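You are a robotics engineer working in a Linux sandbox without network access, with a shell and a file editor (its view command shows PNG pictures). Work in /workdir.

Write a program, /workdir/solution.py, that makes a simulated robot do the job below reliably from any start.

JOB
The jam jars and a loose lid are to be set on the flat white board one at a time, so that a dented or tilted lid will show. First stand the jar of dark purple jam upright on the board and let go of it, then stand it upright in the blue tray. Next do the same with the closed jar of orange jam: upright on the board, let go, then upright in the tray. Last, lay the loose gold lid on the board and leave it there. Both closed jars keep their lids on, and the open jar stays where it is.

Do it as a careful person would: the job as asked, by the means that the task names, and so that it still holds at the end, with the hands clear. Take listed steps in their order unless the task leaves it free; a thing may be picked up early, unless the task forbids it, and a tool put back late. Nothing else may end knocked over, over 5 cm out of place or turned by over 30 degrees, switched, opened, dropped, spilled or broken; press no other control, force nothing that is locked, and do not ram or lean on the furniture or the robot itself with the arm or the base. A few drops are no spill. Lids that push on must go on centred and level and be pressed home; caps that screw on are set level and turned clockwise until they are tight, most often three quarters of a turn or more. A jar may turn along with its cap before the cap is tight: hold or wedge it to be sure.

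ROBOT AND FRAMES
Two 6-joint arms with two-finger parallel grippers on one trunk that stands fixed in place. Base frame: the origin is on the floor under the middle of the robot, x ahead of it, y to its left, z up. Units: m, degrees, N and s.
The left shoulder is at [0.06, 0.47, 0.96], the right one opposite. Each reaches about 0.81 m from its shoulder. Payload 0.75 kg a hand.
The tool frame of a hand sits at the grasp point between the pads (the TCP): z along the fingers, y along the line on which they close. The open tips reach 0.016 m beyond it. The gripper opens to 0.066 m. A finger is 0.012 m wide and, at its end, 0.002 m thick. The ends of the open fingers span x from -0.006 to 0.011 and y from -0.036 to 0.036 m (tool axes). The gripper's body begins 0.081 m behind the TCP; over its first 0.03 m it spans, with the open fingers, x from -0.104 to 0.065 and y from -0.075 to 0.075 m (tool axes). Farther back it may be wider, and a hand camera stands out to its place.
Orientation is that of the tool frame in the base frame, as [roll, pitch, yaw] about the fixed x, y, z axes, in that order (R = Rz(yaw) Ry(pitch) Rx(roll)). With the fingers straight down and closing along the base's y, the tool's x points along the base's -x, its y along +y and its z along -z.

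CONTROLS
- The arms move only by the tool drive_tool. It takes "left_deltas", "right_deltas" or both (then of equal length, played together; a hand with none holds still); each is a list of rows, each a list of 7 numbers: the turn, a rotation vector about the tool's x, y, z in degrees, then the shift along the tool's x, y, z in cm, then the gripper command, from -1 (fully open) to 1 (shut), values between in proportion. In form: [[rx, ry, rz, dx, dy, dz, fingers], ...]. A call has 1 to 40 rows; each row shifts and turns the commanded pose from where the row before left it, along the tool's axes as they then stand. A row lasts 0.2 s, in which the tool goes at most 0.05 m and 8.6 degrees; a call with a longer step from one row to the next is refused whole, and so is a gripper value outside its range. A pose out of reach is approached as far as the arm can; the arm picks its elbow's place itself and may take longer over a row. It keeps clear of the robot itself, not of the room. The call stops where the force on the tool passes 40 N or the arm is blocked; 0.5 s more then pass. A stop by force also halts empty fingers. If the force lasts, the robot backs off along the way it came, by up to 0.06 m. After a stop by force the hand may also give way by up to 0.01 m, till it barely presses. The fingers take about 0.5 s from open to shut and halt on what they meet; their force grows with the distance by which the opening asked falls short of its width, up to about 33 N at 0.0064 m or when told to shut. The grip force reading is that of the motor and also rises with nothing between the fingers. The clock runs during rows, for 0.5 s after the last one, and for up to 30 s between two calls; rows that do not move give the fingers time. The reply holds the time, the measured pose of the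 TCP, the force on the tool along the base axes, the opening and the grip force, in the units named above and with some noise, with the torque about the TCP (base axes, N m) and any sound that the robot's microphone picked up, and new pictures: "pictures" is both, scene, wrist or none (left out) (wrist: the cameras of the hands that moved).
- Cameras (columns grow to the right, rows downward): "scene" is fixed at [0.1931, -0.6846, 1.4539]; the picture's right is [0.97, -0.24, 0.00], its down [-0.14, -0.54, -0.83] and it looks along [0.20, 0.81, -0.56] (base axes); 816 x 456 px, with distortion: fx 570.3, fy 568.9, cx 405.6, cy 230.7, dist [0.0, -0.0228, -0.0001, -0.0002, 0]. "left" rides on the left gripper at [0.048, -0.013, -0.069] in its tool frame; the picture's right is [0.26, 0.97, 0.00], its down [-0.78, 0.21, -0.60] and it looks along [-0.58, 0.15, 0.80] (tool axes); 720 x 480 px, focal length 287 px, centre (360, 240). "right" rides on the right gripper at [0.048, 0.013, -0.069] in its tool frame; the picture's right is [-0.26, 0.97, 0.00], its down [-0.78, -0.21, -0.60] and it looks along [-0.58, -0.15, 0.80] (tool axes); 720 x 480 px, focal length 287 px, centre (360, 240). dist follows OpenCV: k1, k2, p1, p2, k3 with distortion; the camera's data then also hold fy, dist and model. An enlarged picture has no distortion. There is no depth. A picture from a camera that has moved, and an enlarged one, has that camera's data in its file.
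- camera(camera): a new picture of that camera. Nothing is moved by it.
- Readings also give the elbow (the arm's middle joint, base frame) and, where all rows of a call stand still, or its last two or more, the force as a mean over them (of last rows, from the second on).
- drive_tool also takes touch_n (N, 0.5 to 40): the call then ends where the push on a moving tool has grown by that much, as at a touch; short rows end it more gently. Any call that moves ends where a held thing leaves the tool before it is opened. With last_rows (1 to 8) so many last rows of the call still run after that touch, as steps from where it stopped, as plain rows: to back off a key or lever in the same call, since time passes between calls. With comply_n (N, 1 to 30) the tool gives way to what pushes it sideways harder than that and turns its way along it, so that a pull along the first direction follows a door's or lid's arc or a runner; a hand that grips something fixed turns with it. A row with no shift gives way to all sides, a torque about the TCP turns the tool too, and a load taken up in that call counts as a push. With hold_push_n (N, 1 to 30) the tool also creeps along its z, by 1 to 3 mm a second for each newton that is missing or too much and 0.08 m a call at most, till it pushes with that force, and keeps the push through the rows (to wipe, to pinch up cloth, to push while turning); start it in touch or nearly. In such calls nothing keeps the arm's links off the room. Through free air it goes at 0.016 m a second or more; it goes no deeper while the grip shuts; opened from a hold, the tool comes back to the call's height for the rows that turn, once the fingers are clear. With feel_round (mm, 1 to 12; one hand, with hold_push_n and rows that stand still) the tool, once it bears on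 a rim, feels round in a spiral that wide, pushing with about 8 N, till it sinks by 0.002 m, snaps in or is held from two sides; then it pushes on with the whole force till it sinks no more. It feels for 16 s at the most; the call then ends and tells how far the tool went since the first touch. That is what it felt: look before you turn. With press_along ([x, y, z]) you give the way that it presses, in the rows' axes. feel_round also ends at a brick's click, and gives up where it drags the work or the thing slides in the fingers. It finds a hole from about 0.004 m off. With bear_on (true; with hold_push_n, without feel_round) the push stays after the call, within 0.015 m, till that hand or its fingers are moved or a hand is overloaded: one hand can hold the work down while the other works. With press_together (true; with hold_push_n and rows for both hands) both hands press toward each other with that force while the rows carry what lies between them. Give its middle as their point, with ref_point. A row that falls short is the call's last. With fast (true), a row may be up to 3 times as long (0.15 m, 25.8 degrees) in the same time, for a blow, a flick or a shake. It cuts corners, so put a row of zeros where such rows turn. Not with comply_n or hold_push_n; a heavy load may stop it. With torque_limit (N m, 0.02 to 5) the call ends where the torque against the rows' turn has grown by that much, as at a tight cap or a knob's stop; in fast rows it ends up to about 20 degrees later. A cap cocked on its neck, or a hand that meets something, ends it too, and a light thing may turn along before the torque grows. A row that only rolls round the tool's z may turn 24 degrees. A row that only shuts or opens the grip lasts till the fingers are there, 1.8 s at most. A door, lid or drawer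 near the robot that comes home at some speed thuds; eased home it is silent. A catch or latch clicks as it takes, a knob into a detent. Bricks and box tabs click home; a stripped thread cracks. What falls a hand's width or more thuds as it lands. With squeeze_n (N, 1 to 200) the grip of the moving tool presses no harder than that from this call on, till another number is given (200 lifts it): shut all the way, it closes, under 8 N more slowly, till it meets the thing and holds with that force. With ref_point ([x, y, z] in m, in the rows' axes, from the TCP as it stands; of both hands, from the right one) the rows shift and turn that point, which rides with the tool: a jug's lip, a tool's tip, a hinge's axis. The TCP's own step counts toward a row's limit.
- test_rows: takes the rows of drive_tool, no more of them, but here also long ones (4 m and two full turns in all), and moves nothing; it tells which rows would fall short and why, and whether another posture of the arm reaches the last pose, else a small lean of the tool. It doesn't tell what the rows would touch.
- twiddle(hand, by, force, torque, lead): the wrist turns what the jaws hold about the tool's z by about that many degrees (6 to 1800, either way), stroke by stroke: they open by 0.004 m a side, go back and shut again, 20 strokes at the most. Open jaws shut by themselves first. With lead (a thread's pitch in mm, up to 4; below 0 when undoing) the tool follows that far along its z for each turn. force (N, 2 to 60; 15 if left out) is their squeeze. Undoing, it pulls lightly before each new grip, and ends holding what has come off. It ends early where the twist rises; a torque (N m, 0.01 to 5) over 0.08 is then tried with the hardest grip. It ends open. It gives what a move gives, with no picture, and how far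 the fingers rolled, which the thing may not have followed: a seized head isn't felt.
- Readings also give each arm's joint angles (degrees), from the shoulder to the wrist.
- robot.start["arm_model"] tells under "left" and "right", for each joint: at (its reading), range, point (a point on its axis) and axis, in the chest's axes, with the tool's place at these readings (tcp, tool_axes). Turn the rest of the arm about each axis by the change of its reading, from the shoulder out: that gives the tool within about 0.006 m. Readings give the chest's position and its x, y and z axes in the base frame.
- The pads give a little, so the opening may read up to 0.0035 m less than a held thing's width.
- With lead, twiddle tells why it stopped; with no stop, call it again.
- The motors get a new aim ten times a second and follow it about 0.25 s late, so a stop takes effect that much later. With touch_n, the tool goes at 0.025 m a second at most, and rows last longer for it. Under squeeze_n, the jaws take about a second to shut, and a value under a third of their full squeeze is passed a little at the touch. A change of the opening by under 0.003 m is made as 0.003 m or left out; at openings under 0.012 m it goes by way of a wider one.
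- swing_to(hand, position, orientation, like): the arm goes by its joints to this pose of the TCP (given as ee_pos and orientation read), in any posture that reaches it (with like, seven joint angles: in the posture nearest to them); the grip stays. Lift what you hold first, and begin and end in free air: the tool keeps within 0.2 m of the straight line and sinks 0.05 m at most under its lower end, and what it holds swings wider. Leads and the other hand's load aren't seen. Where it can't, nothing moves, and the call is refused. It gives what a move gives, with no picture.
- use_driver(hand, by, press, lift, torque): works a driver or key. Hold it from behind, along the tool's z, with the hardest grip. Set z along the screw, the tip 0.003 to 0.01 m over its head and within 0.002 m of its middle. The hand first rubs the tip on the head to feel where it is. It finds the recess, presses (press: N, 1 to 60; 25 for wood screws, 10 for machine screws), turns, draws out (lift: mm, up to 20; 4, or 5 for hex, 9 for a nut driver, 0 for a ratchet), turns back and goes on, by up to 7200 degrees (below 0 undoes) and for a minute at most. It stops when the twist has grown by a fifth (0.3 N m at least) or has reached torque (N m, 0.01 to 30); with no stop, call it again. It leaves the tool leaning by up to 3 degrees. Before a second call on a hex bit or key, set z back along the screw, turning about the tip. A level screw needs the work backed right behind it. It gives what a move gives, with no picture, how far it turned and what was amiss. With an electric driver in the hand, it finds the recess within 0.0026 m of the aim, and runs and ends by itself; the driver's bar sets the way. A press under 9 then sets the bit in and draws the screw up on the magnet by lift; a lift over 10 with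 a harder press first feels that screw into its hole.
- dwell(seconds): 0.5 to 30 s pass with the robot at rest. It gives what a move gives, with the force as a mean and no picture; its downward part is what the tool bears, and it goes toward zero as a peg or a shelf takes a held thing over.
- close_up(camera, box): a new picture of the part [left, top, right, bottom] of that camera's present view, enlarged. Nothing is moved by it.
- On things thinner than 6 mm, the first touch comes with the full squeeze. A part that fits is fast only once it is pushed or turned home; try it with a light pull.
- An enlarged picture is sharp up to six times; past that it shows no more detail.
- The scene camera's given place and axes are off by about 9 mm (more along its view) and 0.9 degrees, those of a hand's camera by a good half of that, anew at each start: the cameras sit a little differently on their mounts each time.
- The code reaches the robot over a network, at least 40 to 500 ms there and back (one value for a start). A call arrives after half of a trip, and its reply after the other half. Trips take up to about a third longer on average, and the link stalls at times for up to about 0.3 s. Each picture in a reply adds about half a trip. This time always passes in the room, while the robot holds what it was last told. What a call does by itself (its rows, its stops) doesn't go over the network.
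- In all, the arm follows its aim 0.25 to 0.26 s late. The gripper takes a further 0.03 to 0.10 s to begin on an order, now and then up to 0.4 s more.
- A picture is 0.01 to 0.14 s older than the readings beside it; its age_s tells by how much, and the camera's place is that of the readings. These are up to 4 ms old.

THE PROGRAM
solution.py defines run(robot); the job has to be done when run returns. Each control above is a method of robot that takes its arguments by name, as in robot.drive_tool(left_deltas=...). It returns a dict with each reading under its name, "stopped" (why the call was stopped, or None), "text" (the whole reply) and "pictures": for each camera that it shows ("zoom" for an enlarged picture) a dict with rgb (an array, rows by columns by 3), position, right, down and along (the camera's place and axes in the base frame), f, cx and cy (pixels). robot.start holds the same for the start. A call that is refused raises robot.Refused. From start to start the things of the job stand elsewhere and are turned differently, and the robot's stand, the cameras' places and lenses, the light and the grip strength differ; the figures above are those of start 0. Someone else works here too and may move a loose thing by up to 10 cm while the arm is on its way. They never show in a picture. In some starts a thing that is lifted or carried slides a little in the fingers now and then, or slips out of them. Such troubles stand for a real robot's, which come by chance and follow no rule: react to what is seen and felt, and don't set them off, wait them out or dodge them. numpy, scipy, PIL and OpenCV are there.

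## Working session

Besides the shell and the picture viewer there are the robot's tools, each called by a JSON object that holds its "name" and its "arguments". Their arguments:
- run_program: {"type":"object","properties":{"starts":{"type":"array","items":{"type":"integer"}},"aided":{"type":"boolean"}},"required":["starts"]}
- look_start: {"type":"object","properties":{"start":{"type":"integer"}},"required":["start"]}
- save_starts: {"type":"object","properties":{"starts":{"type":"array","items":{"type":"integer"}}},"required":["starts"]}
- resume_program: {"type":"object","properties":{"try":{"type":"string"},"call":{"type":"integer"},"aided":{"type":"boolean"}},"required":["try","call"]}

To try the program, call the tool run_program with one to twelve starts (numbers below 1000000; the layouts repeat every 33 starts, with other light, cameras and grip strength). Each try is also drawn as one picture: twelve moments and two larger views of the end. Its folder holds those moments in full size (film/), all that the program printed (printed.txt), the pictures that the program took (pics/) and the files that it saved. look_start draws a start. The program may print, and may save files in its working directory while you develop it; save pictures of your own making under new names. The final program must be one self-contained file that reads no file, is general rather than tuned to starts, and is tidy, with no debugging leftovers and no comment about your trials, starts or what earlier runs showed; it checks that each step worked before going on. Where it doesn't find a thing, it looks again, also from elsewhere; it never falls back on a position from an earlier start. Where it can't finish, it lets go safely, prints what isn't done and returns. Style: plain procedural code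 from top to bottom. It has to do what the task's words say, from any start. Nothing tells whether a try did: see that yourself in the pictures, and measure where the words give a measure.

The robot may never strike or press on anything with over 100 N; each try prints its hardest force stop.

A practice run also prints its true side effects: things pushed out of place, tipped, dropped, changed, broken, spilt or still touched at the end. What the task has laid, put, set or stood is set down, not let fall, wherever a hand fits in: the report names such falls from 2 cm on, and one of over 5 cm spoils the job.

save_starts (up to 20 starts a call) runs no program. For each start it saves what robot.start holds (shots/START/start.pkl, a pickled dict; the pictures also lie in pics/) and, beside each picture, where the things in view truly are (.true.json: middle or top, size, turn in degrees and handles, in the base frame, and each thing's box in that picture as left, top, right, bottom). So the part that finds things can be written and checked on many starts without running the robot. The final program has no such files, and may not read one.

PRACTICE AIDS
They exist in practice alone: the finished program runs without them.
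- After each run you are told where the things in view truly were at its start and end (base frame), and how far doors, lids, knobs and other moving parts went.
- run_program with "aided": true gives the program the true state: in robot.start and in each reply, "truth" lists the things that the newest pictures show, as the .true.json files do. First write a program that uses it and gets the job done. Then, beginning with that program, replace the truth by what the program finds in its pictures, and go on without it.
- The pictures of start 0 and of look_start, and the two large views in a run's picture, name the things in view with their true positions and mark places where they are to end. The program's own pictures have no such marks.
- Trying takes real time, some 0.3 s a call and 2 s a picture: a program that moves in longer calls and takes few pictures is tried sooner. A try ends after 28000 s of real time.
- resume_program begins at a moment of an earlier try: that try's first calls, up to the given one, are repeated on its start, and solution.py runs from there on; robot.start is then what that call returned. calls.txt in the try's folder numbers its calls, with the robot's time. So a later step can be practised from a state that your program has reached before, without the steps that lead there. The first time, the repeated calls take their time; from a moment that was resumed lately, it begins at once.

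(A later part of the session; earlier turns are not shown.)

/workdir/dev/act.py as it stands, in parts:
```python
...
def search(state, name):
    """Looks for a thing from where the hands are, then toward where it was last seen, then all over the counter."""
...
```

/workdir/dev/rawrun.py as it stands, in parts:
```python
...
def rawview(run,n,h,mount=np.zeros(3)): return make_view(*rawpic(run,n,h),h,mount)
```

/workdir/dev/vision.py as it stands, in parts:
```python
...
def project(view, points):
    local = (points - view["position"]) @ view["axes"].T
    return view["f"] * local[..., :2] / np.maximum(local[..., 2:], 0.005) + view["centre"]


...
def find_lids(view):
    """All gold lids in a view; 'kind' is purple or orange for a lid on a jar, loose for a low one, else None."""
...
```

{"name": "run_program", "arguments": {"starts": [32,200,201,202,203,204,205,206,207,208,209,210]}}

```text
start 32: the program ran to its end; ended at 368 s after 378 calls; force stops 0; side effects: none; picture: runs/017_start32/film.png
truly, at the start (base frame, m): blueberry jam jar middle [0.392, 0.284, 0.891], turned -142.0 degrees; melamine offcut middle [0.289, 0.147, 0.847], turned 5.0 degrees; hardware kit tray middle [0.548, -0.004, 0.859], turned -65.0 degrees; apricot jam jar middle [0.334, -0.055, 0.891], turned -92.0 degrees; lid middle [0.34, -0.17, 0.847], turned 90.0 degrees; lid middle [0.334, -0.055, 0.939], turned -92.0 degrees; lid middle [0.392, 0.284, 0.939], turned -142.0 degrees; apricot jam jar middle [0.473, -0.236, 0.891], turned 175.0 degrees
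truly, at the end (base frame, m): blueberry jam jar middle [0.47, -0.017, 0.895], turned -163.0 degrees; melamine offcut middle [0.289, 0.146, 0.847], turned 5.0 degrees; hardware kit tray middle [0.548, -0.004, 0.859], turned -65.0 degrees; apricot jam jar middle [0.577, 0.057, 0.895], turned -79.0 degrees; lid middle [0.292, 0.149, 0.862], turned 100.0 degrees; apricot jam jar middle [0.473, -0.236, 0.891], turned 175.0 degrees; fan heater heat dial middle [0.48, 0.635, 1.073], turned to 0.0 degrees (shut 0.0, open 120.0); lid middle [0.47, -0.017, 0.943], turned -163.0 degrees; cleaning sponge middle [0.41, -0.52, 0.856]
truly, parts that move: fan heater heat dial turns from 0 (shut) to 120 (open) degrees: 0 at the start, 0 to 0 on the way, 0 at the end; cutlery unit top drawer slides from 0 (shut) to 400 (open) mm: 0 at the start, 0 to 0 on the way, 0 at the end; vanity unit right door turns from 0 (shut) to 100 (open) degrees: 0 at the start, 0 to 0 on the way, 0 at the end; vanity unit left door turns from 0 (shut) to 100 (open) degrees: 0 at the start, 0 to 0 on the way, 0 at the end
Done.

start 200: the program ran to its end; ended at 428 s after 385 calls; force stops 1, the hardest at 40 N; side effects: none; picture: runs/017_start200/film.png
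truly, at the start (base frame, m): blueberry jam jar middle [0.44, 0.231, 0.891], turned 73.0 degrees; melamine offcut middle [0.445, 0.1, 0.847], turned -175.0 degrees; hardware kit tray middle [0.673, 0.052, 0.859], turned -9.0 degrees; apricot jam jar middle [0.43, -0.086, 0.891], turned 95.0 degrees; lid middle [0.44, -0.22, 0.847], turned 90.0 degrees; lid middle [0.43, -0.086, 0.939], turned 94.0 degrees; fan heater middle [0.58, 0.65, 0.965], turned -90.0 degrees; fan heater heat dial middle [0.58, 0.585, 1.073], turned to 0.0 degrees (shut 0.0, open 120.0); apricot jam jar middle [0.557, -0.225, 0.891], turned 146.0 degrees; lid middle [0.44, 0.231, 0.939], turned 73.0 degrees
truly, at the end (base frame, m): blueberry jam jar middle [0.644, 0.133, 0.895], turned 63.0 degrees; melamine offcut middle [0.445, 0.099, 0.847], turned -175.0 degrees; hardware kit tray middle [0.673, 0.052, 0.859], turned -9.0 degrees; apricot jam jar middle [0.627, 0.03, 0.895], turned 94.0 degrees; lid middle [0.445, 0.102, 0.862], turned 101.0 degrees; apricot jam jar middle [0.557, -0.225, 0.891], turned 146.0 degrees; fan heater heat dial middle [0.58, 0.585, 1.073], turned to 0.0 degrees (shut 0.0, open 120.0)
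truly, parts that move: fan heater heat dial turns from 0 (shut) to 120 (open) degrees: 0 at the start, 0 to 0 on the way, 0 at the end; cutlery unit top drawer slides from 0 (shut) to 400 (open) mm: 0 at the start, 0 to 0 on the way, 0 at the end; vanity unit right door turns from 0 (shut) to 100 (open) degrees: 0 at the start, 0 to 0 on the way, 0 at the end; vanity unit left door turns from 0 (shut) to 100 (open) degrees: 0 at the start, 0 to 0 on the way, 0 at the end
Done.

start 201: the program ran to its end; ended at 367 s after 380 calls; force stops 0; side effects: none; picture: runs/017_start201/film.png
truly, at the start (base frame, m): blueberry jam jar middle [0.383, 0.274, 0.891], turned -110.0 degrees; melamine offcut middle [0.35, 0.087, 0.847], turned 62.0 degrees; hardware kit tray middle [0.64, 0.091, 0.859], turned -19.0 degrees; apricot jam jar middle [0.364, -0.06, 0.891], turned -14.0 degrees; lid middle [0.39, -0.22, 0.847], turned 90.0 degrees; lid middle [0.364, -0.06, 0.939], turned -14.0 degrees; lid middle [0.383, 0.274, 0.939], turned -110.0 degrees; apricot jam jar middle [0.484, -0.205, 0.891], turned -77.0 degrees
truly, at the end (base frame, m): blueberry jam jar middle [0.627, 0.179, 0.895], turned -105.0 degrees; melamine offcut middle [0.35, 0.087, 0.847], turned 62.0 degrees; hardware kit tray middle [0.64, 0.091, 0.859], turned -19.0 degrees; apricot jam jar middle [0.583, 0.056, 0.895], turned -3.0 degrees; lid middle [0.352, 0.089, 0.862], turned 103.0 degrees; apricot jam jar middle [0.484, -0.205, 0.891], turned -77.0 degrees; fan heater heat dial middle [0.53, 0.585, 1.073], turned to 0.0 degrees (shut 0.0, open 120.0)
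truly, parts that move: fan heater heat dial turns from 0 (shut) to 120 (open) degrees: 0 at the start, 0 to 0 on the way, 0 at the end; cutlery unit top drawer slides from 0 (shut) to 400 (open) mm: 0 at the start, 0 to 0 on the way, 0 at the end; vanity unit right door turns from 0 (shut) to 100 (open) degrees: 0 at the start, 0 to 0 on the way, 0 at the end; vanity unit left door turns from 0 (shut) to 100 (open) degrees: 0 at the start, 0 to 0 on the way, 0 at the end
Done.

start 202: the program ran to its end; ended at 455 s after 398 calls; force stops 0; side effects: none; picture: runs/017_start202/film.png
truly, at the start (base frame, m): blueberry jam jar middle [0.413, 0.298, 0.891], turned 180.0 degrees; melamine offcut middle [0.343, 0.142, 0.847], turned -82.0 degrees; hardware kit tray middle [0.674, 0.215, 0.859], turned 176.0 degrees; apricot jam jar middle [0.494, -0.03, 0.891], turned 170.0 degrees; lid middle [0.39, -0.12, 0.847], turned 90.0 degrees; lid middle [0.413, 0.298, 0.939], turned 180.0 degrees; lid middle [0.494, -0.03, 0.939], turned 170.0 degrees; apricot jam jar middle [0.529, -0.145, 0.891], turned -68.0 degrees
truly, at the end (base frame, m): blueberry jam jar middle [0.639, 0.296, 0.895], turned -171.0 degrees; melamine offcut middle [0.343, 0.142, 0.847], turned -82.0 degrees; hardware kit tray middle [0.674, 0.215, 0.859], turned 176.0 degrees; apricot jam jar middle [0.63, 0.166, 0.895], turned -152.0 degrees; lid middle [0.346, 0.142, 0.862], turned 91.0 degrees; cleaning sponge middle [0.46, -0.47, 0.856]; apricot jam jar middle [0.529, -0.145, 0.891], turned -68.0 degrees; lid middle [0.639, 0.296, 0.943], turned -171.0 degrees
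truly, parts that move: fan heater heat dial turns from 0 (shut) to 120 (open) degrees: 0 at the start, 0 to 0 on the way, 0 at the end; vanity unit right door turns from 0 (shut) to 100 (open) degrees: 0 at the start, 0 to 0 on the way, 0 at the end; cutlery unit top drawer slides from 0 (shut) to 400 (open) mm: 0 at the start, 0 to 0 on the way, 0 at the end; vanity unit left door turns from 0 (shut) to 100 (open) degrees: 0 at the start, 0 to 0 on the way, 0 at the end
Done.

start 203: the program ran to its end; ended at 397 s after 397 calls; force stops 0; side effects: none; picture: runs/017_start203/film.png
truly, at the start (base frame, m): blueberry jam jar middle [0.299, 0.086, 0.891], turned 0.0 degrees; melamine offcut middle [0.298, -0.029, 0.847], turned 175.0 degrees; hardware kit tray middle [0.551, -0.003, 0.859], turned -135.0 degrees; apricot jam jar middle [0.31, -0.145, 0.891], turned 20.0 degrees; lid middle [0.34, -0.27, 0.847], turned 90.0 degrees; lid middle [0.299, 0.086, 0.939], turned 0.0 degrees; lid middle [0.31, -0.145, 0.939], turned 20.0 degrees; apricot jam jar middle [0.46, -0.294, 0.891], turned 134.0 degrees; cleaning sponge middle [0.41, -0.62, 0.856]
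truly, at the end (base frame, m): blueberry jam jar middle [0.531, 0.079, 0.895], turned 18.0 degrees; melamine offcut middle [0.298, -0.029, 0.847], turned 175.0 degrees; hardware kit tray middle [0.551, -0.003, 0.859], turned -135.0 degrees; apricot jam jar middle [0.538, -0.051, 0.895], turned 9.0 degrees; lid middle [0.3, -0.027, 0.862], turned 116.0 degrees; apricot jam jar middle [0.46, -0.294, 0.891], turned 134.0 degrees; lid middle [0.531, 0.079, 0.943], turned 18.0 degrees; fan heater middle [0.48, 0.6, 0.965], turned -90.0 degrees; lid middle [0.538, -0.051, 0.943], turned 9.0 degrees
truly, parts that move: fan heater heat dial turns from 0 (shut) to 120 (open) degrees: 0 at the start, 0 to 0 on the way, 0 at the end; cutlery unit top drawer slides from 0 (shut) to 400 (open) mm: 0 at the start, 0 to 0 on the way, 0 at the end; vanity unit right door turns from 0 (shut) to 100 (open) degrees: 0 at the start, 0 to 0 on the way, 0 at the end; vanity unit left door turns from 0 (shut) to 100 (open) degrees: 0 at the start, 0 to 0 on the way, 0 at the end
Done.

start 204: the program ran to its end; ended at 438 s after 376 calls; force stops 0; side effects: none; picture: runs/017_start204/film.png
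truly, at the start (base frame, m): blueberry jam jar middle [0.548, 0.25, 0.891], turned 70.0 degrees; melamine offcut middle [0.388, 0.114, 0.847], turned 159.0 degrees; hardware kit tray middle [0.62, 0.08, 0.859], turned 90.0 degrees; apricot jam jar middle [0.426, -0.055, 0.891], turned 63.0 degrees; lid middle [0.44, -0.17, 0.847], turned 90.0 degrees; lid middle [0.426, -0.055, 0.939], turned 63.0 degrees; fan heater middle [0.58, 0.7, 0.965], turned -90.0 degrees; fan heater heat dial middle [0.58, 0.635, 1.073], turned to 0.0 degrees (shut 0.0, open 120.0)
truly, at the end (base frame, m): blueberry jam jar middle [0.597, 0.123, 0.895], turned 62.0 degrees; melamine offcut middle [0.388, 0.114, 0.847], turned 159.0 degrees; hardware kit tray middle [0.62, 0.08, 0.859], turned 90.0 degrees; apricot jam jar middle [0.543, 0.029, 0.895], turned 88.0 degrees; lid middle [0.391, 0.119, 0.862], turned 124.0 degrees; lid middle [0.597, 0.123, 0.943], turned 62.0 degrees; lid middle [0.543, 0.029, 0.943], turned 88.0 degrees
truly, parts that move: fan heater heat dial turns from 0 (shut) to 120 (open) degrees: 0 at the start, 0 to 0 on the way, 0 at the end; cutlery unit top drawer slides from 0 (shut) to 400 (open) mm: 0 at the start, 0 to 0 on the way, 0 at the end; vanity unit right door turns from 0 (shut) to 100 (open) degrees: 0 at the start, 0 to 0 on the way, 0 at the end; vanity unit left door turns from 0 (shut) to 100 (open) degrees: 0 at the start, 0 to 0 on the way, 0 at the end
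Done.

start 205: the program ran to its end; ended at 410 s after 399 calls; force stops 0; side effects: none; picture: runs/017_start205/film.png
truly, at the start (base frame, m): blueberry jam jar middle [0.443, 0.268, 0.891], turned -70.0 degrees; melamine offcut middle [0.339, 0.14, 0.847], turned -160.0 degrees; hardware kit tray middle [0.631, 0.197, 0.859], turned -172.0 degrees; apricot jam jar middle [0.478, -0.075, 0.891], turned 176.0 degrees; lid middle [0.39, -0.12, 0.847], turned 90.0 degrees; lid middle [0.443, 0.268, 0.939], turned -71.0 degrees; lid middle [0.478, -0.075, 0.939], turned 176.0 degrees; apricot jam jar middle [0.619, -0.156, 0.891], turned -29.0 degrees
truly, at the end (base frame, m): blueberry jam jar middle [0.577, 0.265, 0.895], turned -65.0 degrees; melamine offcut middle [0.339, 0.14, 0.847], turned -160.0 degrees; hardware kit tray middle [0.631, 0.197, 0.859], turned -172.0 degrees; apricot jam jar middle [0.597, 0.14, 0.895], turned -158.0 degrees; lid middle [0.341, 0.144, 0.862], turned 120.0 degrees; lid middle [0.577, 0.265, 0.943], turned -65.0 degrees; cleaning sponge middle [0.46, -0.47, 0.856]; lid middle [0.597, 0.14, 0.943], turned -158.0 degrees
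truly, parts that move: fan heater heat dial turns from 0 (shut) to 120 (open) degrees: 0 at the start, 0 to 0 on the way, 0 at the end; cutlery unit top drawer slides from 0 (shut) to 400 (open) mm: 0 at the start, 0 to 0 on the way, 0 at the end; vanity unit right door turns from 0 (shut) to 100 (open) degrees: 0 at the start, 0 to 0 on the way, 0 at the end; vanity unit left door turns from 0 (shut) to 100 (open) degrees: 0 at the start, 0 to 0 on the way, 0 at the end
Done.

start 206: the program ran to its end; ended at 556 s after 405 calls; force stops 0; side effects: none; picture: runs/017_start206/film.png
truly, at the start (base frame, m): blueberry jam jar middle [0.349, 0.16, 0.891], turned -104.0 degrees; melamine offcut middle [0.292, -0.009, 0.847], turned 18.0 degrees; hardware kit tray middle [0.54, 0.06, 0.859], turned 165.0 degrees; apricot jam jar middle [0.303, -0.157, 0.891], turned -129.0 degrees; lid middle [0.34, -0.27, 0.847], turned 90.0 degrees; lid middle [0.303, -0.157, 0.939], turned -129.0 degrees; lid middle [0.349, 0.16, 0.939], turned -104.0 degrees; apricot jam jar middle [0.447, -0.288, 0.891], turned 35.0 degrees
truly, at the end (base frame, m): blueberry jam jar middle [0.519, 0.146, 0.895], turned -89.0 degrees; melamine offcut middle [0.292, -0.008, 0.847], turned 18.0 degrees; hardware kit tray middle [0.54, 0.06, 0.859], turned 165.0 degrees; apricot jam jar middle [0.476, -0.002, 0.895], turned -101.0 degrees; lid middle [0.291, -0.007, 0.862], turned 118.0 degrees; apricot jam jar middle [0.447, -0.288, 0.891], turned 35.0 degrees; lid middle [0.519, 0.146, 0.943], turned -89.0 degrees; lid middle [0.476, -0.002, 0.943], turned -101.0 degrees; fan heater middle [0.48, 0.6, 0.965], turned -90.0 degrees
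truly, parts that move: fan heater heat dial turns from 0 (shut) to 120 (open) degrees: 0 at the start, 0 to 0 on the way, 0 at the end; cutlery unit top drawer slides from 0 (shut) to 400 (open) mm: 0 at the start, 0 to 0 on the way, 0 at the end; vanity unit right door turns from 0 (shut) to 100 (open) degrees: 0 at the start, 0 to 0 on the way, 0 at the end; vanity unit left door turns from 0 (shut) to 100 (open) degrees: 0 at the start, 0 to 0 on the way, 0 at the end
Done.

start 207: the program ran to its end; ended at 383 s after 379 calls; force stops 0; side effects: none; picture: runs/017_start207/film.png
truly, at the start (base frame, m): blueberry jam jar middle [0.354, 0.237, 0.891], turned 101.0 degrees; melamine offcut middle [0.339, 0.056, 0.847], turned 144.0 degrees; hardware kit tray middle [0.617, 0.038, 0.859], turned 50.0 degrees; apricot jam jar middle [0.361, -0.084, 0.891], turned -26.0 degrees; lid middle [0.39, -0.22, 0.847], turned 90.0 degrees; lid middle [0.361, -0.084, 0.939], turned -26.0 degrees; lid middle [0.354, 0.237, 0.939], turned 101.0 degrees; apricot jam jar middle [0.481, -0.278, 0.891], turned 67.0 degrees
truly, at the end (base frame, m): blueberry jam jar middle [0.592, 0.121, 0.895], turned 105.0 degrees; melamine offcut middle [0.339, 0.056, 0.847], turned 144.0 degrees; hardware kit tray middle [0.617, 0.038, 0.859], turned 50.0 degrees; apricot jam jar middle [0.532, 0.048, 0.895], turned 0.0 degrees; lid middle [0.34, 0.06, 0.862], turned 127.0 degrees; apricot jam jar middle [0.481, -0.278, 0.891], turned 67.0 degrees; fan heater heat dial middle [0.53, 0.585, 1.073], turned to 0.0 degrees (shut 0.0, open 120.0); lid middle [0.532, 0.048, 0.943], turned 0.0 degrees; lid middle [0.592, 0.121, 0.943], turned 105.0 degrees
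truly, parts that move: fan heater heat dial turns from 0 (shut) to 120 (open) degrees: 0 at the start, 0 to 0 on the way, 0 at the end; cutlery unit top drawer slides from 0 (shut) to 400 (open) mm: 0 at the start, 0 to 0 on the way, 0 at the end; vanity unit right door turns from 0 (shut) to 100 (open) degrees: 0 at the start, 0 to 0 on the way, 0 at the end; vanity unit left door turns from 0 (shut) to 100 (open) degrees: 0 at the start, 0 to 0 on the way, 0 at the end
Done.

start 208: the program ran to its end; ended at 433 s after 372 calls; force stops 0; side effects: none; picture: runs/017_start208/film.png
truly, at the start (base frame, m): blueberry jam jar middle [0.428, 0.269, 0.891], turned 75.0 degrees; melamine offcut middle [0.308, 0.059, 0.847], turned 63.0 degrees; hardware kit tray middle [0.548, 0.016, 0.859], turned 24.0 degrees; apricot jam jar middle [0.318, -0.106, 0.891], turned 105.0 degrees; lid middle [0.34, -0.22, 0.847], turned 90.0 degrees; lid middle [0.318, -0.106, 0.939], turned 105.0 degrees; lid middle [0.428, 0.269, 0.939], turned 75.0 degrees; apricot jam jar middle [0.578, -0.269, 0.891], turned 85.0 degrees
truly, at the end (base frame, m): blueberry jam jar middle [0.538, -0.076, 0.895], turned 19.0 degrees; melamine offcut middle [0.308, 0.059, 0.847], turned 63.0 degrees; hardware kit tray middle [0.548, 0.016, 0.859], turned 24.0 degrees; apricot jam jar middle [0.476, 0.066, 0.895], turned 129.0 degrees; lid middle [0.31, 0.062, 0.862], turned 113.0 degrees; fan heater heat dial middle [0.48, 0.585, 1.073], turned to 0.0 degrees (shut 0.0, open 120.0); lid middle [0.476, 0.066, 0.943], turned 129.0 degrees; lid middle [0.538, -0.076, 0.943], turned 19.0 degrees; apricot jam jar middle [0.578, -0.269, 0.891], turned 85.0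 degrees
truly, parts that move: fan heater heat dial turns from 0 (shut) to 120 (open) degrees: 0 at the start, 0 to 0 on the way, 0 at the end; cutlery unit top drawer slides from 0 (shut) to 400 (open) mm: 0 at the start, 0 to 0 on the way, 0 at the end; vanity unit right door turns from 0 (shut) to 100 (open) degrees: 0 at the start, 0 to 0 on the way, 0 at the end; vanity unit left door turns from 0 (shut) to 100 (open) degrees: 0 at the start, 0 to 0 on the way, 0 at the end
Done.

start 209: the program ran to its end; ended at 478 s after 474 calls; force stops 0; side effects: none; picture: runs/017_start209/film.png
truly, at the start (base frame, m): blueberry jam jar middle [0.413, 0.278, 0.891], turned 74.0 degrees; melamine offcut middle [0.438, 0.115, 0.847], turned 91.0 degrees; hardware kit tray middle [0.645, 0.108, 0.859], turned 152.0 degrees; apricot jam jar middle [0.404, -0.049, 0.891], turned -30.0 degrees; lid middle [0.44, -0.17, 0.847], turned 90.0 degrees; lid middle [0.404, -0.049, 0.939], turned -31.0 degrees; lid middle [0.413, 0.278, 0.939], turned 74.0 degrees; apricot jam jar middle [0.636, -0.21, 0.891], turned 75.0 degrees
truly, at the end (base frame, m): blueberry jam jar middle [0.642, 0.196, 0.895], turned 78.0 degrees; melamine offcut middle [0.439, 0.115, 0.847], turned 92.0 degrees; hardware kit tray middle [0.645, 0.108, 0.859], turned 152.0 degrees; apricot jam jar middle [0.58, 0.083, 0.895], turned -87.0 degrees; lid middle [0.439, 0.116, 0.862], turned 97.0 degrees
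truly, parts that move: fan heater heat dial turns from 0 (shut) to 120 (open) degrees: 0 at the start, 0 to 0 on the way, 0 at the end; vanity unit left door turns from 0 (shut) to 100 (open) degrees: 0 at the start, 0 to 0 on the way, 0 at the end; cutlery unit top drawer slides from 0 (shut) to 400 (open) mm: 0 at the start, 0 to 0 on the way, 0 at the end; vanity unit right door turns from 0 (shut) to 100 (open) degrees: 0 at the start, 0 to 0 on the way, 0 at the end
Trying again: the left hand lost what it held
Done.

start 210: the program ran to its end; ended at 464 s after 426 calls; force stops 0; side effects: none; picture: runs/017_start210/film.png
truly, at the start (base frame, m): blueberry jam jar middle [0.407, 0.303, 0.891], turned -101.0 degrees; melamine offcut middle [0.344, 0.158, 0.847], turned 163.0 degrees; hardware kit tray middle [0.669, 0.13, 0.859], turned -125.0 degrees; apricot jam jar middle [0.378, 0.021, 0.891], turned 116.0 degrees; lid middle [0.39, -0.12, 0.847], turned 90.0 degrees; lid middle [0.407, 0.303, 0.939], turned -101.0 degrees; lid middle [0.378, 0.021, 0.939], turned 116.0 degrees; apricot jam jar middle [0.485, -0.149, 0.891], turned 170.0 degrees
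truly, at the end (base frame, m): blueberry jam jar middle [0.636, 0.211, 0.895], turned -101.0 degrees; melamine offcut middle [0.344, 0.158, 0.847], turned 163.0 degrees; hardware kit tray middle [0.669, 0.13, 0.859], turned -125.0 degrees; apricot jam jar middle [0.584, 0.133, 0.895], turned 158.0 degrees; lid middle [0.345, 0.159, 0.862], turned 93.0 degrees; apricot jam jar middle [0.485, -0.149, 0.891], turned 170.0 degrees; cleaning sponge middle [0.46, -0.47, 0.856]; lid middle [0.584, 0.133, 0.943], turned 158.0 degrees
truly, parts that move: fan heater heat dial turns from 0 (shut) to 120 (open) degrees: 0 at the start, 0 to 0 on the way, 0 at the end; vanity unit right door turns from 0 (shut) to 100 (open) degrees: 0 at the start, 0 to 0 on the way, 0 at the end; cutlery unit top drawer slides from 0 (shut) to 400 (open) mm: 0 at the start, 0 to 0 on the way, 0 at the end; vanity unit left door turns from 0 (shut) to 100 (open) degrees: 0 at the start, 0 to 0 on the way, 0 at the end
Trying again: the orange lid slipped out of the fingers
Trying again: the left hand lost what it held
Done.
```

```bash
cd /workdir; head -5 runs/017_start209/calls.txt | cut -c1-300; ls runs/017_start209 ; ls runs/017_start209/pics | head -8; ls runs/017_start209/pics | wc -l; cat /tmp/films.py; cat dev/rawrun.py; f=$(ls runs/017_start209/pics/*.json | sed -n 20p); cat $f | cut -c1-700
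```

```text
1 2.0 s drive_tool
2 4.4 s drive_tool
3 5.2 s drive_tool
4 5.3 s camera
5 7.6 s drive_tool
calls.txt
film
film.png
pics
printed.txt
solution.py
000_left.json
000_left.png
000_right.json
000_right.png
000_scene.json
000_scene.png
005_left.json
005_left.png
280
import sys
from PIL import Image, ImageDraw
runs=sys.argv[1:]
W=Image.new('RGB',(1280,590*len(runs)))
for k,r in enumerate(runs):
    im=Image.open(f'/workdir/runs/{r}/film.png').convert('RGB').crop((0,0,1280,590)); ImageDraw.Draw(im).text((120,2),r,fill=(255,255,0)); W.paste(im,(0,590*k))
W.save('/workdir/m.png')
# views from a run without harness: pose from the picture's json only
import sys; sys.path.insert(0,'/workdir/dev')
from lg import *
import json
_st=pickle.load(open('/workdir/shots/0/start.pkl','rb'))
def _rel(h):
    p=_st['pictures'][h]; tcp,tool=tool_pose(_st,h); A=np.array([p['right'],p['down'],p['along']])
    return tool.T@(np.array(p['position'])-tcp), A@tool
def rawpic(run,n,h):
    f=f'/workdir/runs/{run}/pics/{n:03d}_{h}'; j=json.load(open(f+'.json')); j['rgb']=np.array(Image.open(f+'.png').convert('RGB'))
    off,AT=_rel(h); A=np.array([j['right'],j['down'],j['along']]); u,_,vt=np.linalg.svd(A.T@AT); tool=u@vt
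    read={h+'_ee_pos':np.array(j['position'])-tool@off,h+'_orientation':Rotation.from_matrix(tool).as_euler('xyz',degrees=True),h+'_finger_gap':0.066}
    return j,read
def rawview(run,n,h,mount=np.zeros(3)): return make_view(*rawpic(run,n,h),h,mount)
{"position": [0.3147, 0.3219, 0.9977], "right": [0.3374, 0.938, -0.0797], "down": [0.4431, -0.0835, 0.8926], "along": [0.8306, -0.3365, -0.4438], "f": 287.0, "cx": 360.0, "cy": 240.0, "age_s": 0.097}
```

```bash
cd /workdir && cat > /tmp/onboard.py <<'EOF'
import sys; sys.path.insert(0,'/workdir/dev')
from rawrun import *
import glob,re
from PIL import ImageDraw
B=eval(sys.argv[2]); pre=sys.argv[1]; tiles=[]
for s,b in B.items():
    run=f'{pre}_start{s}'; got={}
    for f in sorted(glob.glob(f'/workdir/runs/{run}/pics/*.json')):
        n,h=re.search(r'(\d+)_(\w+)\.json',f).groups(); n=int(n)
        if h=='scene' or n<60: continue
        pos=np.array(json.load(open(f))['position'])
        if np.linalg.norm(pos[:2]-b)>.2 or not 1.0<pos[2]<1.12: continue
        v=rawview(run,n,h)
        for l in find_lids(v):
            c=l['centre']
            if l['kind'] in('purple','orange') and l['kind'] not in got and np.linalg.norm(c[:2]-b)<.035 and np.linalg.norm(c-v['tcp'])>.05:
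                got[l['kind']]=(n,h,c,v)
        if len(got)==2: break
    for k in('purple','orange'):
        if k not in got: print(s,k,'NOT SEEN'); tiles.append(Image.new('RGB',(240,200))); continue
        n,h,c,v=got[k]; u=project(v,c-[0,0,.05])
        im=Image.open(f'/workdir/runs/{run}/pics/{n:03d}_{h}.png').convert('RGB').crop((int(u[0]-180),int(u[1]-130),int(u[0]+180),int(u[1]+170))).resize((240,200))
        ImageDraw.Draw(im).text((3,3),f'{s} {k} #{n}',fill=(255,255,0)); tiles.append(im)
    print(s,{k:(g[0],g[1][0]) for k,g in got.items()})
W=Image.new('RGB',(1440,200*((len(tiles)+5)//6)))
for k,t in enumerate(tiles): W.paste(t,(240*(k%6),200*(k//6)))
W.save('/workdir/m_board.png')
EOF
python3 /tmp/onboard.py 017 "{32:(.289,.147),200:(.445,.1),201:(.35,.087),202:(.343,.142),203:(.298,-.029),204:(.388,.114),205:(.339,.14),206:(.292,-.009),207:(.339,.056),208:(.308,.059),209:(.438,.115),210:(.344,.158)}"
python3 - <<'EOF'
from PIL import Image, ImageDraw
import glob
S=[32]+list(range(200,211)); W=Image.new('RGB',(4*400,3*300))
for k,s in enumerate(S):
    im=Image.open(sorted(glob.glob(f'/workdir/runs/017_start{s}/film/*.png'))[-1]).convert('RGB'); w,h=im.size
    im=im.crop((int(w*.25),0,int(w*.95),h)).resize((400,300)); ImageDraw.Draw(im).text((3,3),str(s),fill=(255,255,0)); W.paste(im,(400*(k%4),300*(k//4)))
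W.save('/workdir/m_end.png')
EOF
```

```text
32 {'purple': (128, 'l'), 'orange': (258, 'l')}
200 {'purple': (137, 'l'), 'orange': (273, 'r')}
201 {'purple': (128, 'l'), 'orange': (259, 'r')}
202 {'purple': (134, 'l'), 'orange': (288, 'r')}
203 {'purple': (125, 'l'), 'orange': (269, 'r')}
204 {'purple': (140, 'l'), 'orange': (265, 'l')}
205 {'purple': (134, 'l'), 'orange': (280, 'r')}
206 {'purple': (145, 'l'), 'orange': (297, 'r')}
207 {'purple': (128, 'l'), 'orange': (267, 'r')}
208 {'purple': (137, 'l'), 'orange': (278, 'r')}
209 {'purple': (126, 'l'), 'orange': (257, 'l')}
210 {'purple': (125, 'l'), 'orange': (281, 'l')}
```

View /workdir/m_board.png

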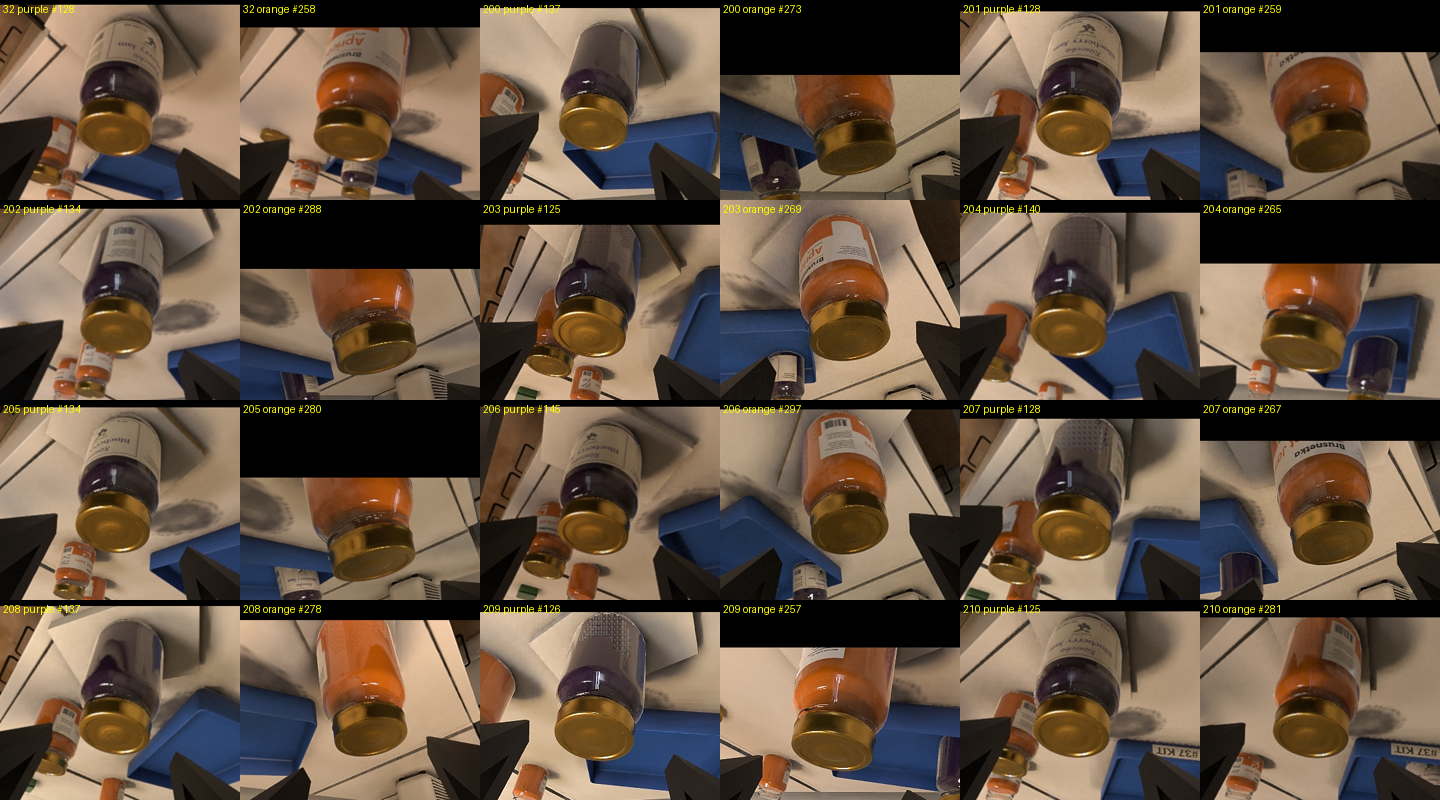

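View /workdir/m_end.png

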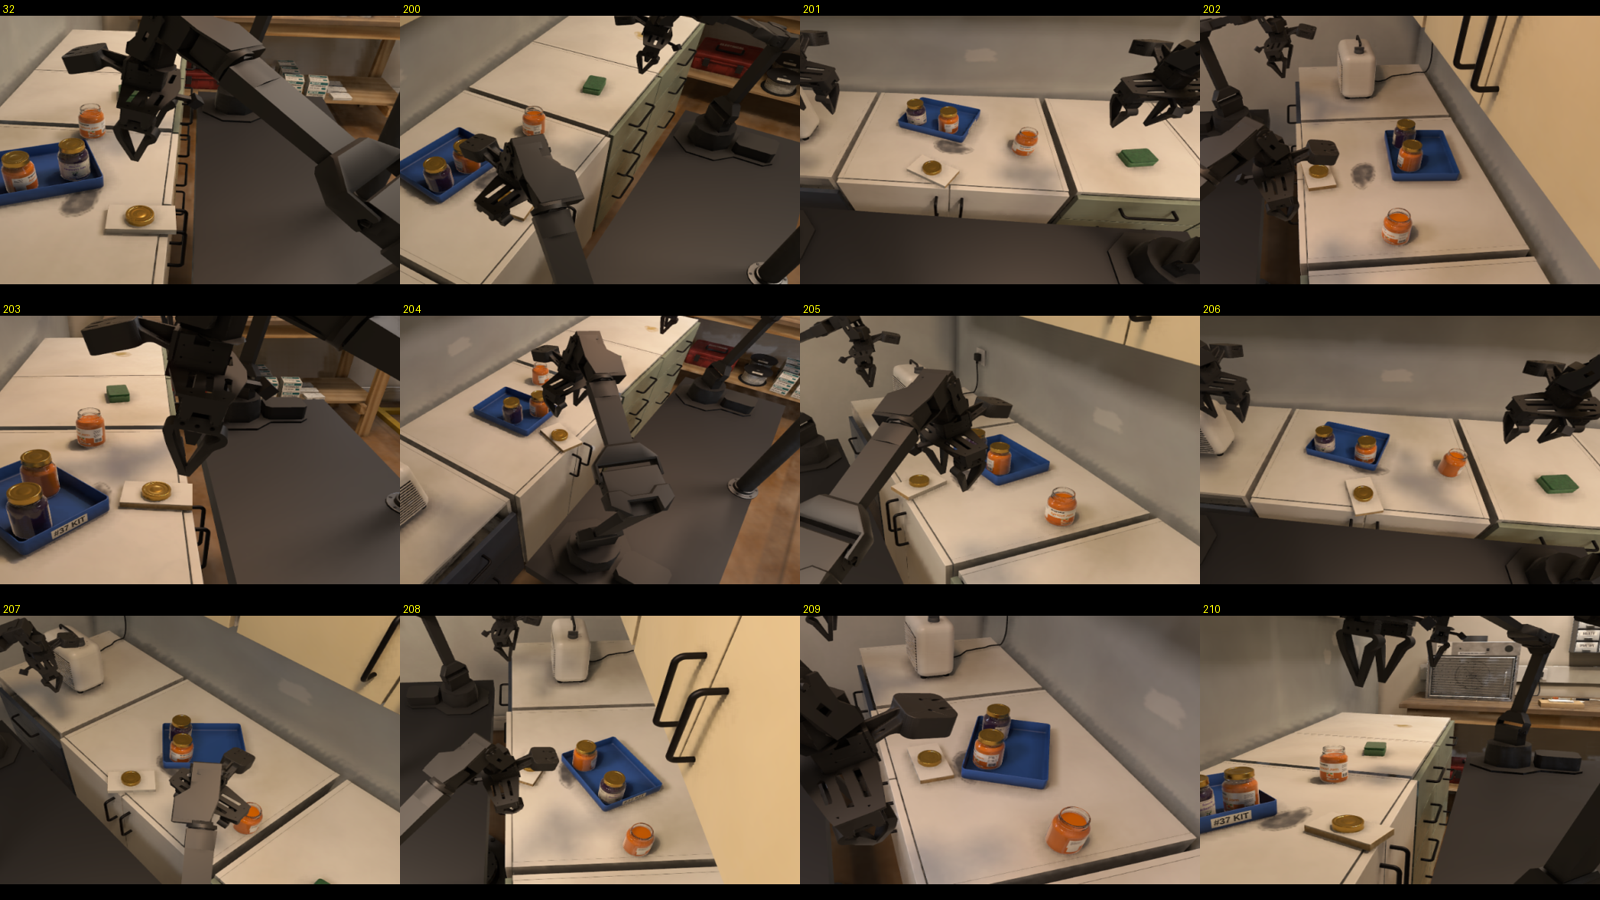

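```bash
cd /workdir && python3 /tmp/films.py 017_start209 017_start210 && python3 - <<'EOF'
import numpy as np
# true end places from the report: tray (x,y,deg), purple, orange, board (x,y,deg), lid
R={32:((.548,-.004,-65),(.47,-.017),(.577,.057),(.289,.146,5),(.292,.149)),
200:((.673,.052,-9),(.644,.133),(.627,.03),(.445,.099,-175),(.445,.102)),
201:((.64,.091,-19),(.627,.179),(.583,.056),(.35,.087,62),(.352,.089)),
202:((.674,.215,176),(.639,.296),(.63,.166),(.343,.142,-82),(.346,.142)),
203:((.551,-.003,-135),(.531,.079),(.538,-.051),(.298,-.029,175),(.3,-.027)),
204:((.62,.08,90),(.597,.123),(.543,.029),(.388,.114,159),(.391,.119)),
205:((.631,.197,-172),(.577,.265),(.597,.14),(.339,.14,-160),(.341,.144)),
206:((.54,.06,165),(.519,.146),(.476,-.002),(.292,-.008,18),(.291,-.007)),
207:((.617,.038,50),(.592,.121),(.532,.048),(.339,.056,144),(.34,.06)),
208:((.548,.016,24),(.538,-.076),(.476,.066),(.308,.059,63),(.31,.062)),
209:((.645,.108,152),(.642,.196),(.58,.083),(.439,.115,92),(.439,.116)),
210:((.669,.13,-125),(.636,.211),(.584,.133),(.344,.158,163),(.345,.159))}
def loc(p,t):
    a=np.radians(t[2]); d=np.subtract(p,t[:2]); return np.abs([d@[np.cos(a),np.sin(a)],d@[-np.sin(a),np.cos(a)]])
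for s,(t,p,o,b,l) in R.items():
    print(s,'jar to tray wall mm',[round(1000*(np.array([.1,.13])-loc(j,t)).min()-36) for j in(p,o)],'lid off board middle mm',round(1000*np.linalg.norm(np.subtract(l,b[:2]))))
EOF
```

```text
32 jar to tray wall mm [18, 21] lid off board middle mm 4
200 jar to tray wall mm [19, 22] lid off board middle mm 3
201 jar to tray wall mm [15, 22] lid off board middle mm 3
202 jar to tray wall mm [16, 24] lid off board middle mm 3
203 jar to tray wall mm [20, 21] lid off board middle mm 3
204 jar to tray wall mm [21, 13] lid off board middle mm 6
205 jar to tray wall mm [19, 22] lid off board middle mm 4
206 jar to tray wall mm [16, 18] lid off board middle mm 1
207 jar to tray wall mm [16, 17] lid off board middle mm 4
208 jar to tray wall mm [14, 19] lid off board middle mm 4
209 jar to tray wall mm [18, 18] lid off board middle mm 1
210 jar to tray wall mm [17, 18] lid off board middle mm 1
```

View /workdir/m.png

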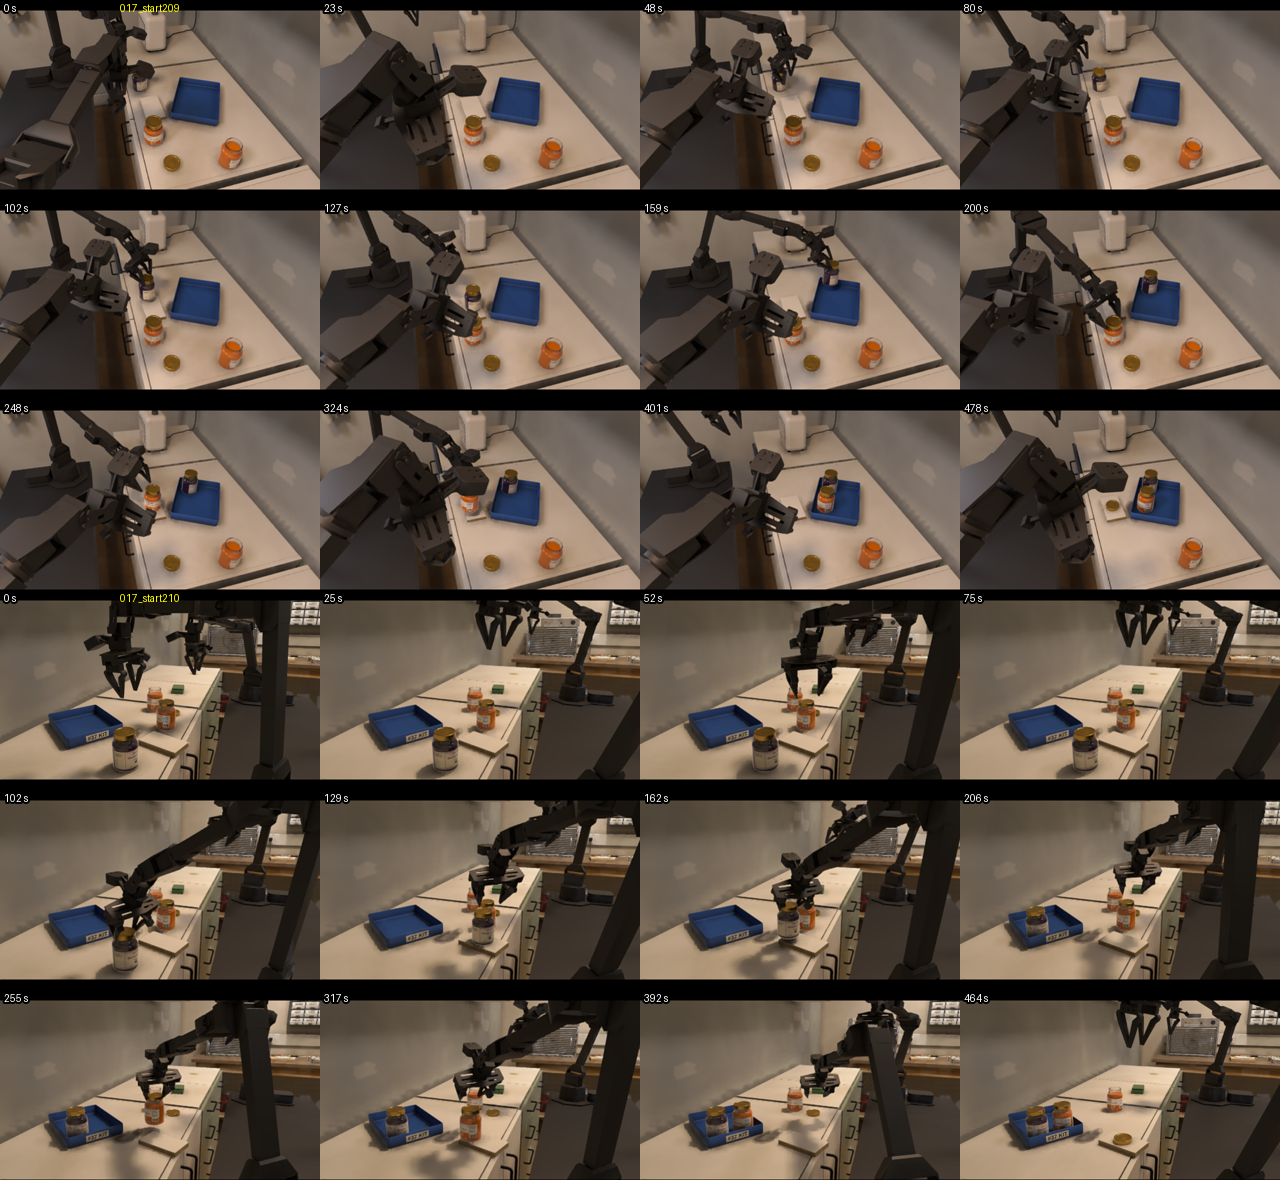

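```bash
cd /workdir && python3 - <<'EOF'
from PIL import Image, ImageDraw
import glob,re
def sheet(run,a,b,out,hand='left'):
    F=[f for f in sorted(glob.glob(f'runs/{run}/pics/*_{hand}.png')) if a<=int(re.search(r'(\d+)_\w+\.png',f).group(1))<=b]
    W=Image.new('RGB',(8*200,134*((len(F)+7)//8)))
    for k,f in enumerate(F):
        im=Image.open(f).convert('RGB').rotate(180).resize((200,134)); ImageDraw.Draw(im).text((3,3),run[-3:]+' '+f.split('/')[-1][:3],fill=(255,255,0)); W.paste(im,(200*(k%8),134*(k//8)))
    return W
A=sheet('017_start209',255,400,''); B=sheet('017_start210',205,350,'')
W=Image.new('RGB',(1600,A.height+B.height+10)); W.paste(A,(0,0)); W.paste(B,(0,A.height+10)); W.save('m.png'); print(W.size)
EOF
```

```text
(1600, 1216)
```

View /workdir/m.png

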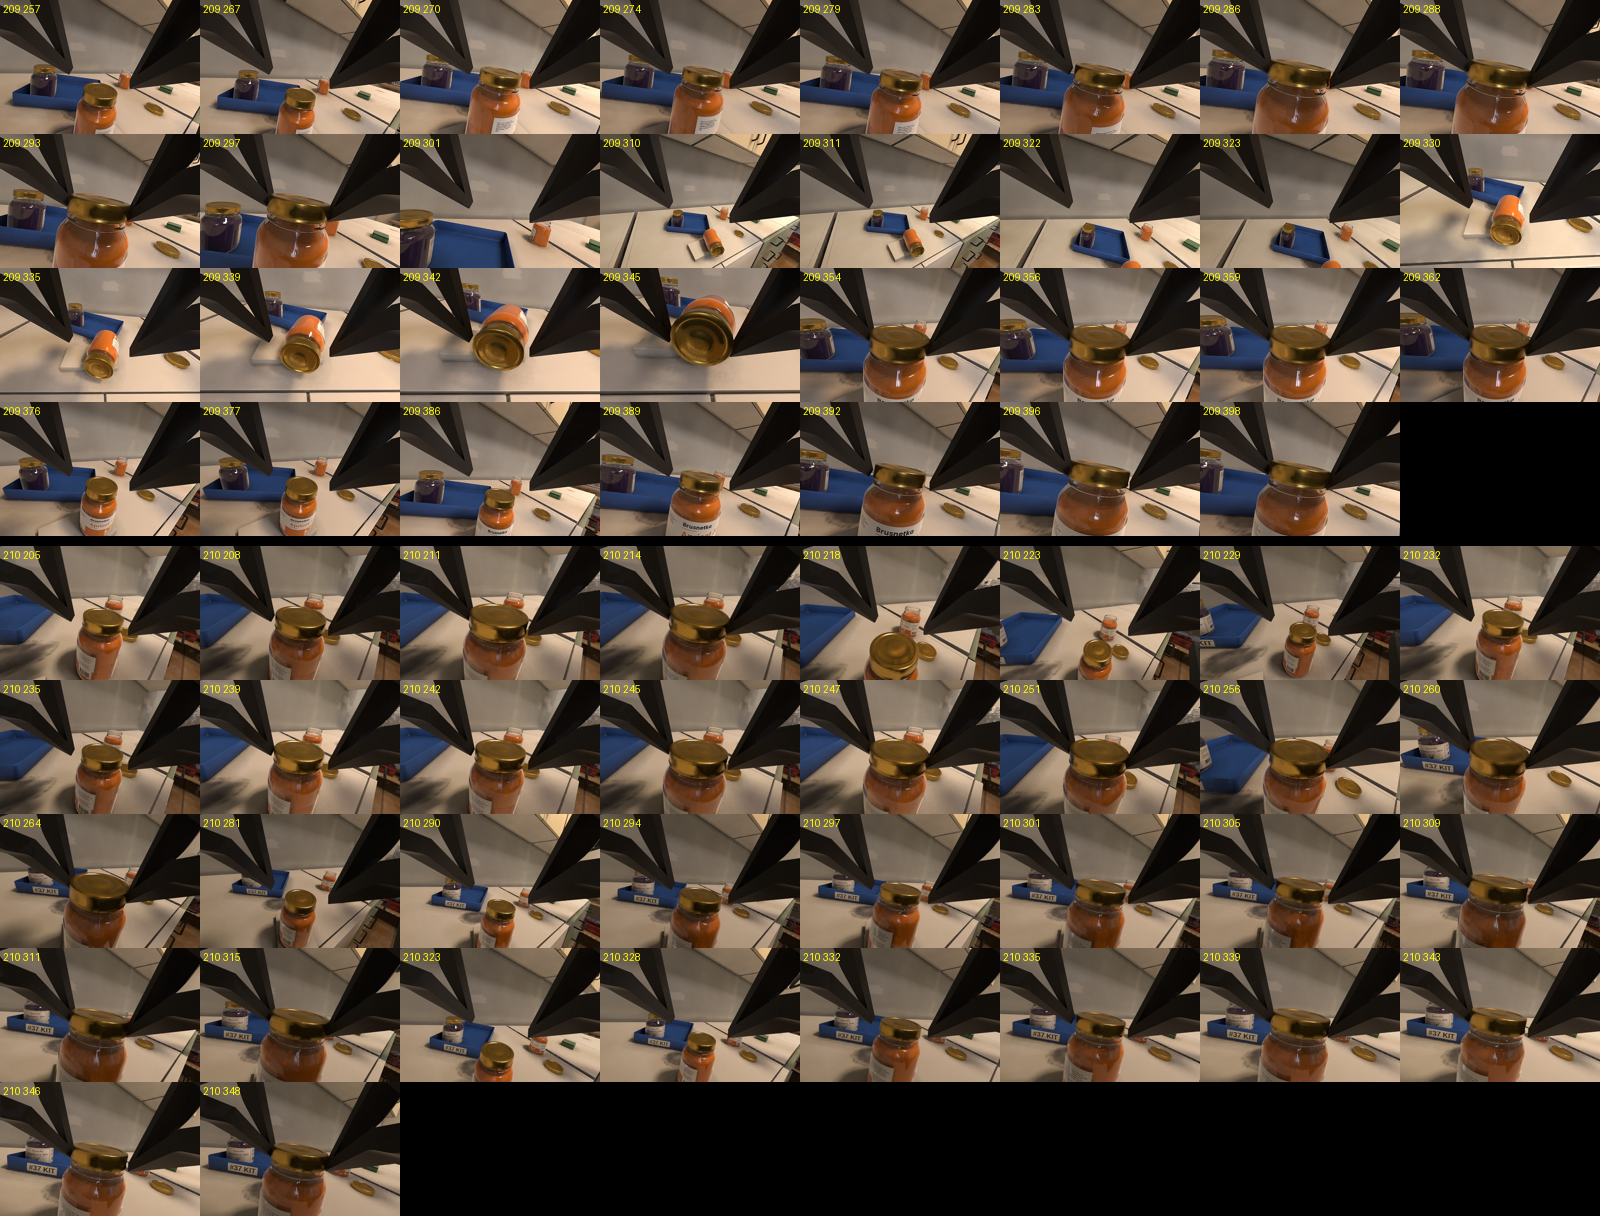

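```bash
cd /workdir; md5sum solution.py
```

```text
c7eb0d3949af0935f6664c1e484c6d53  solution.py
```

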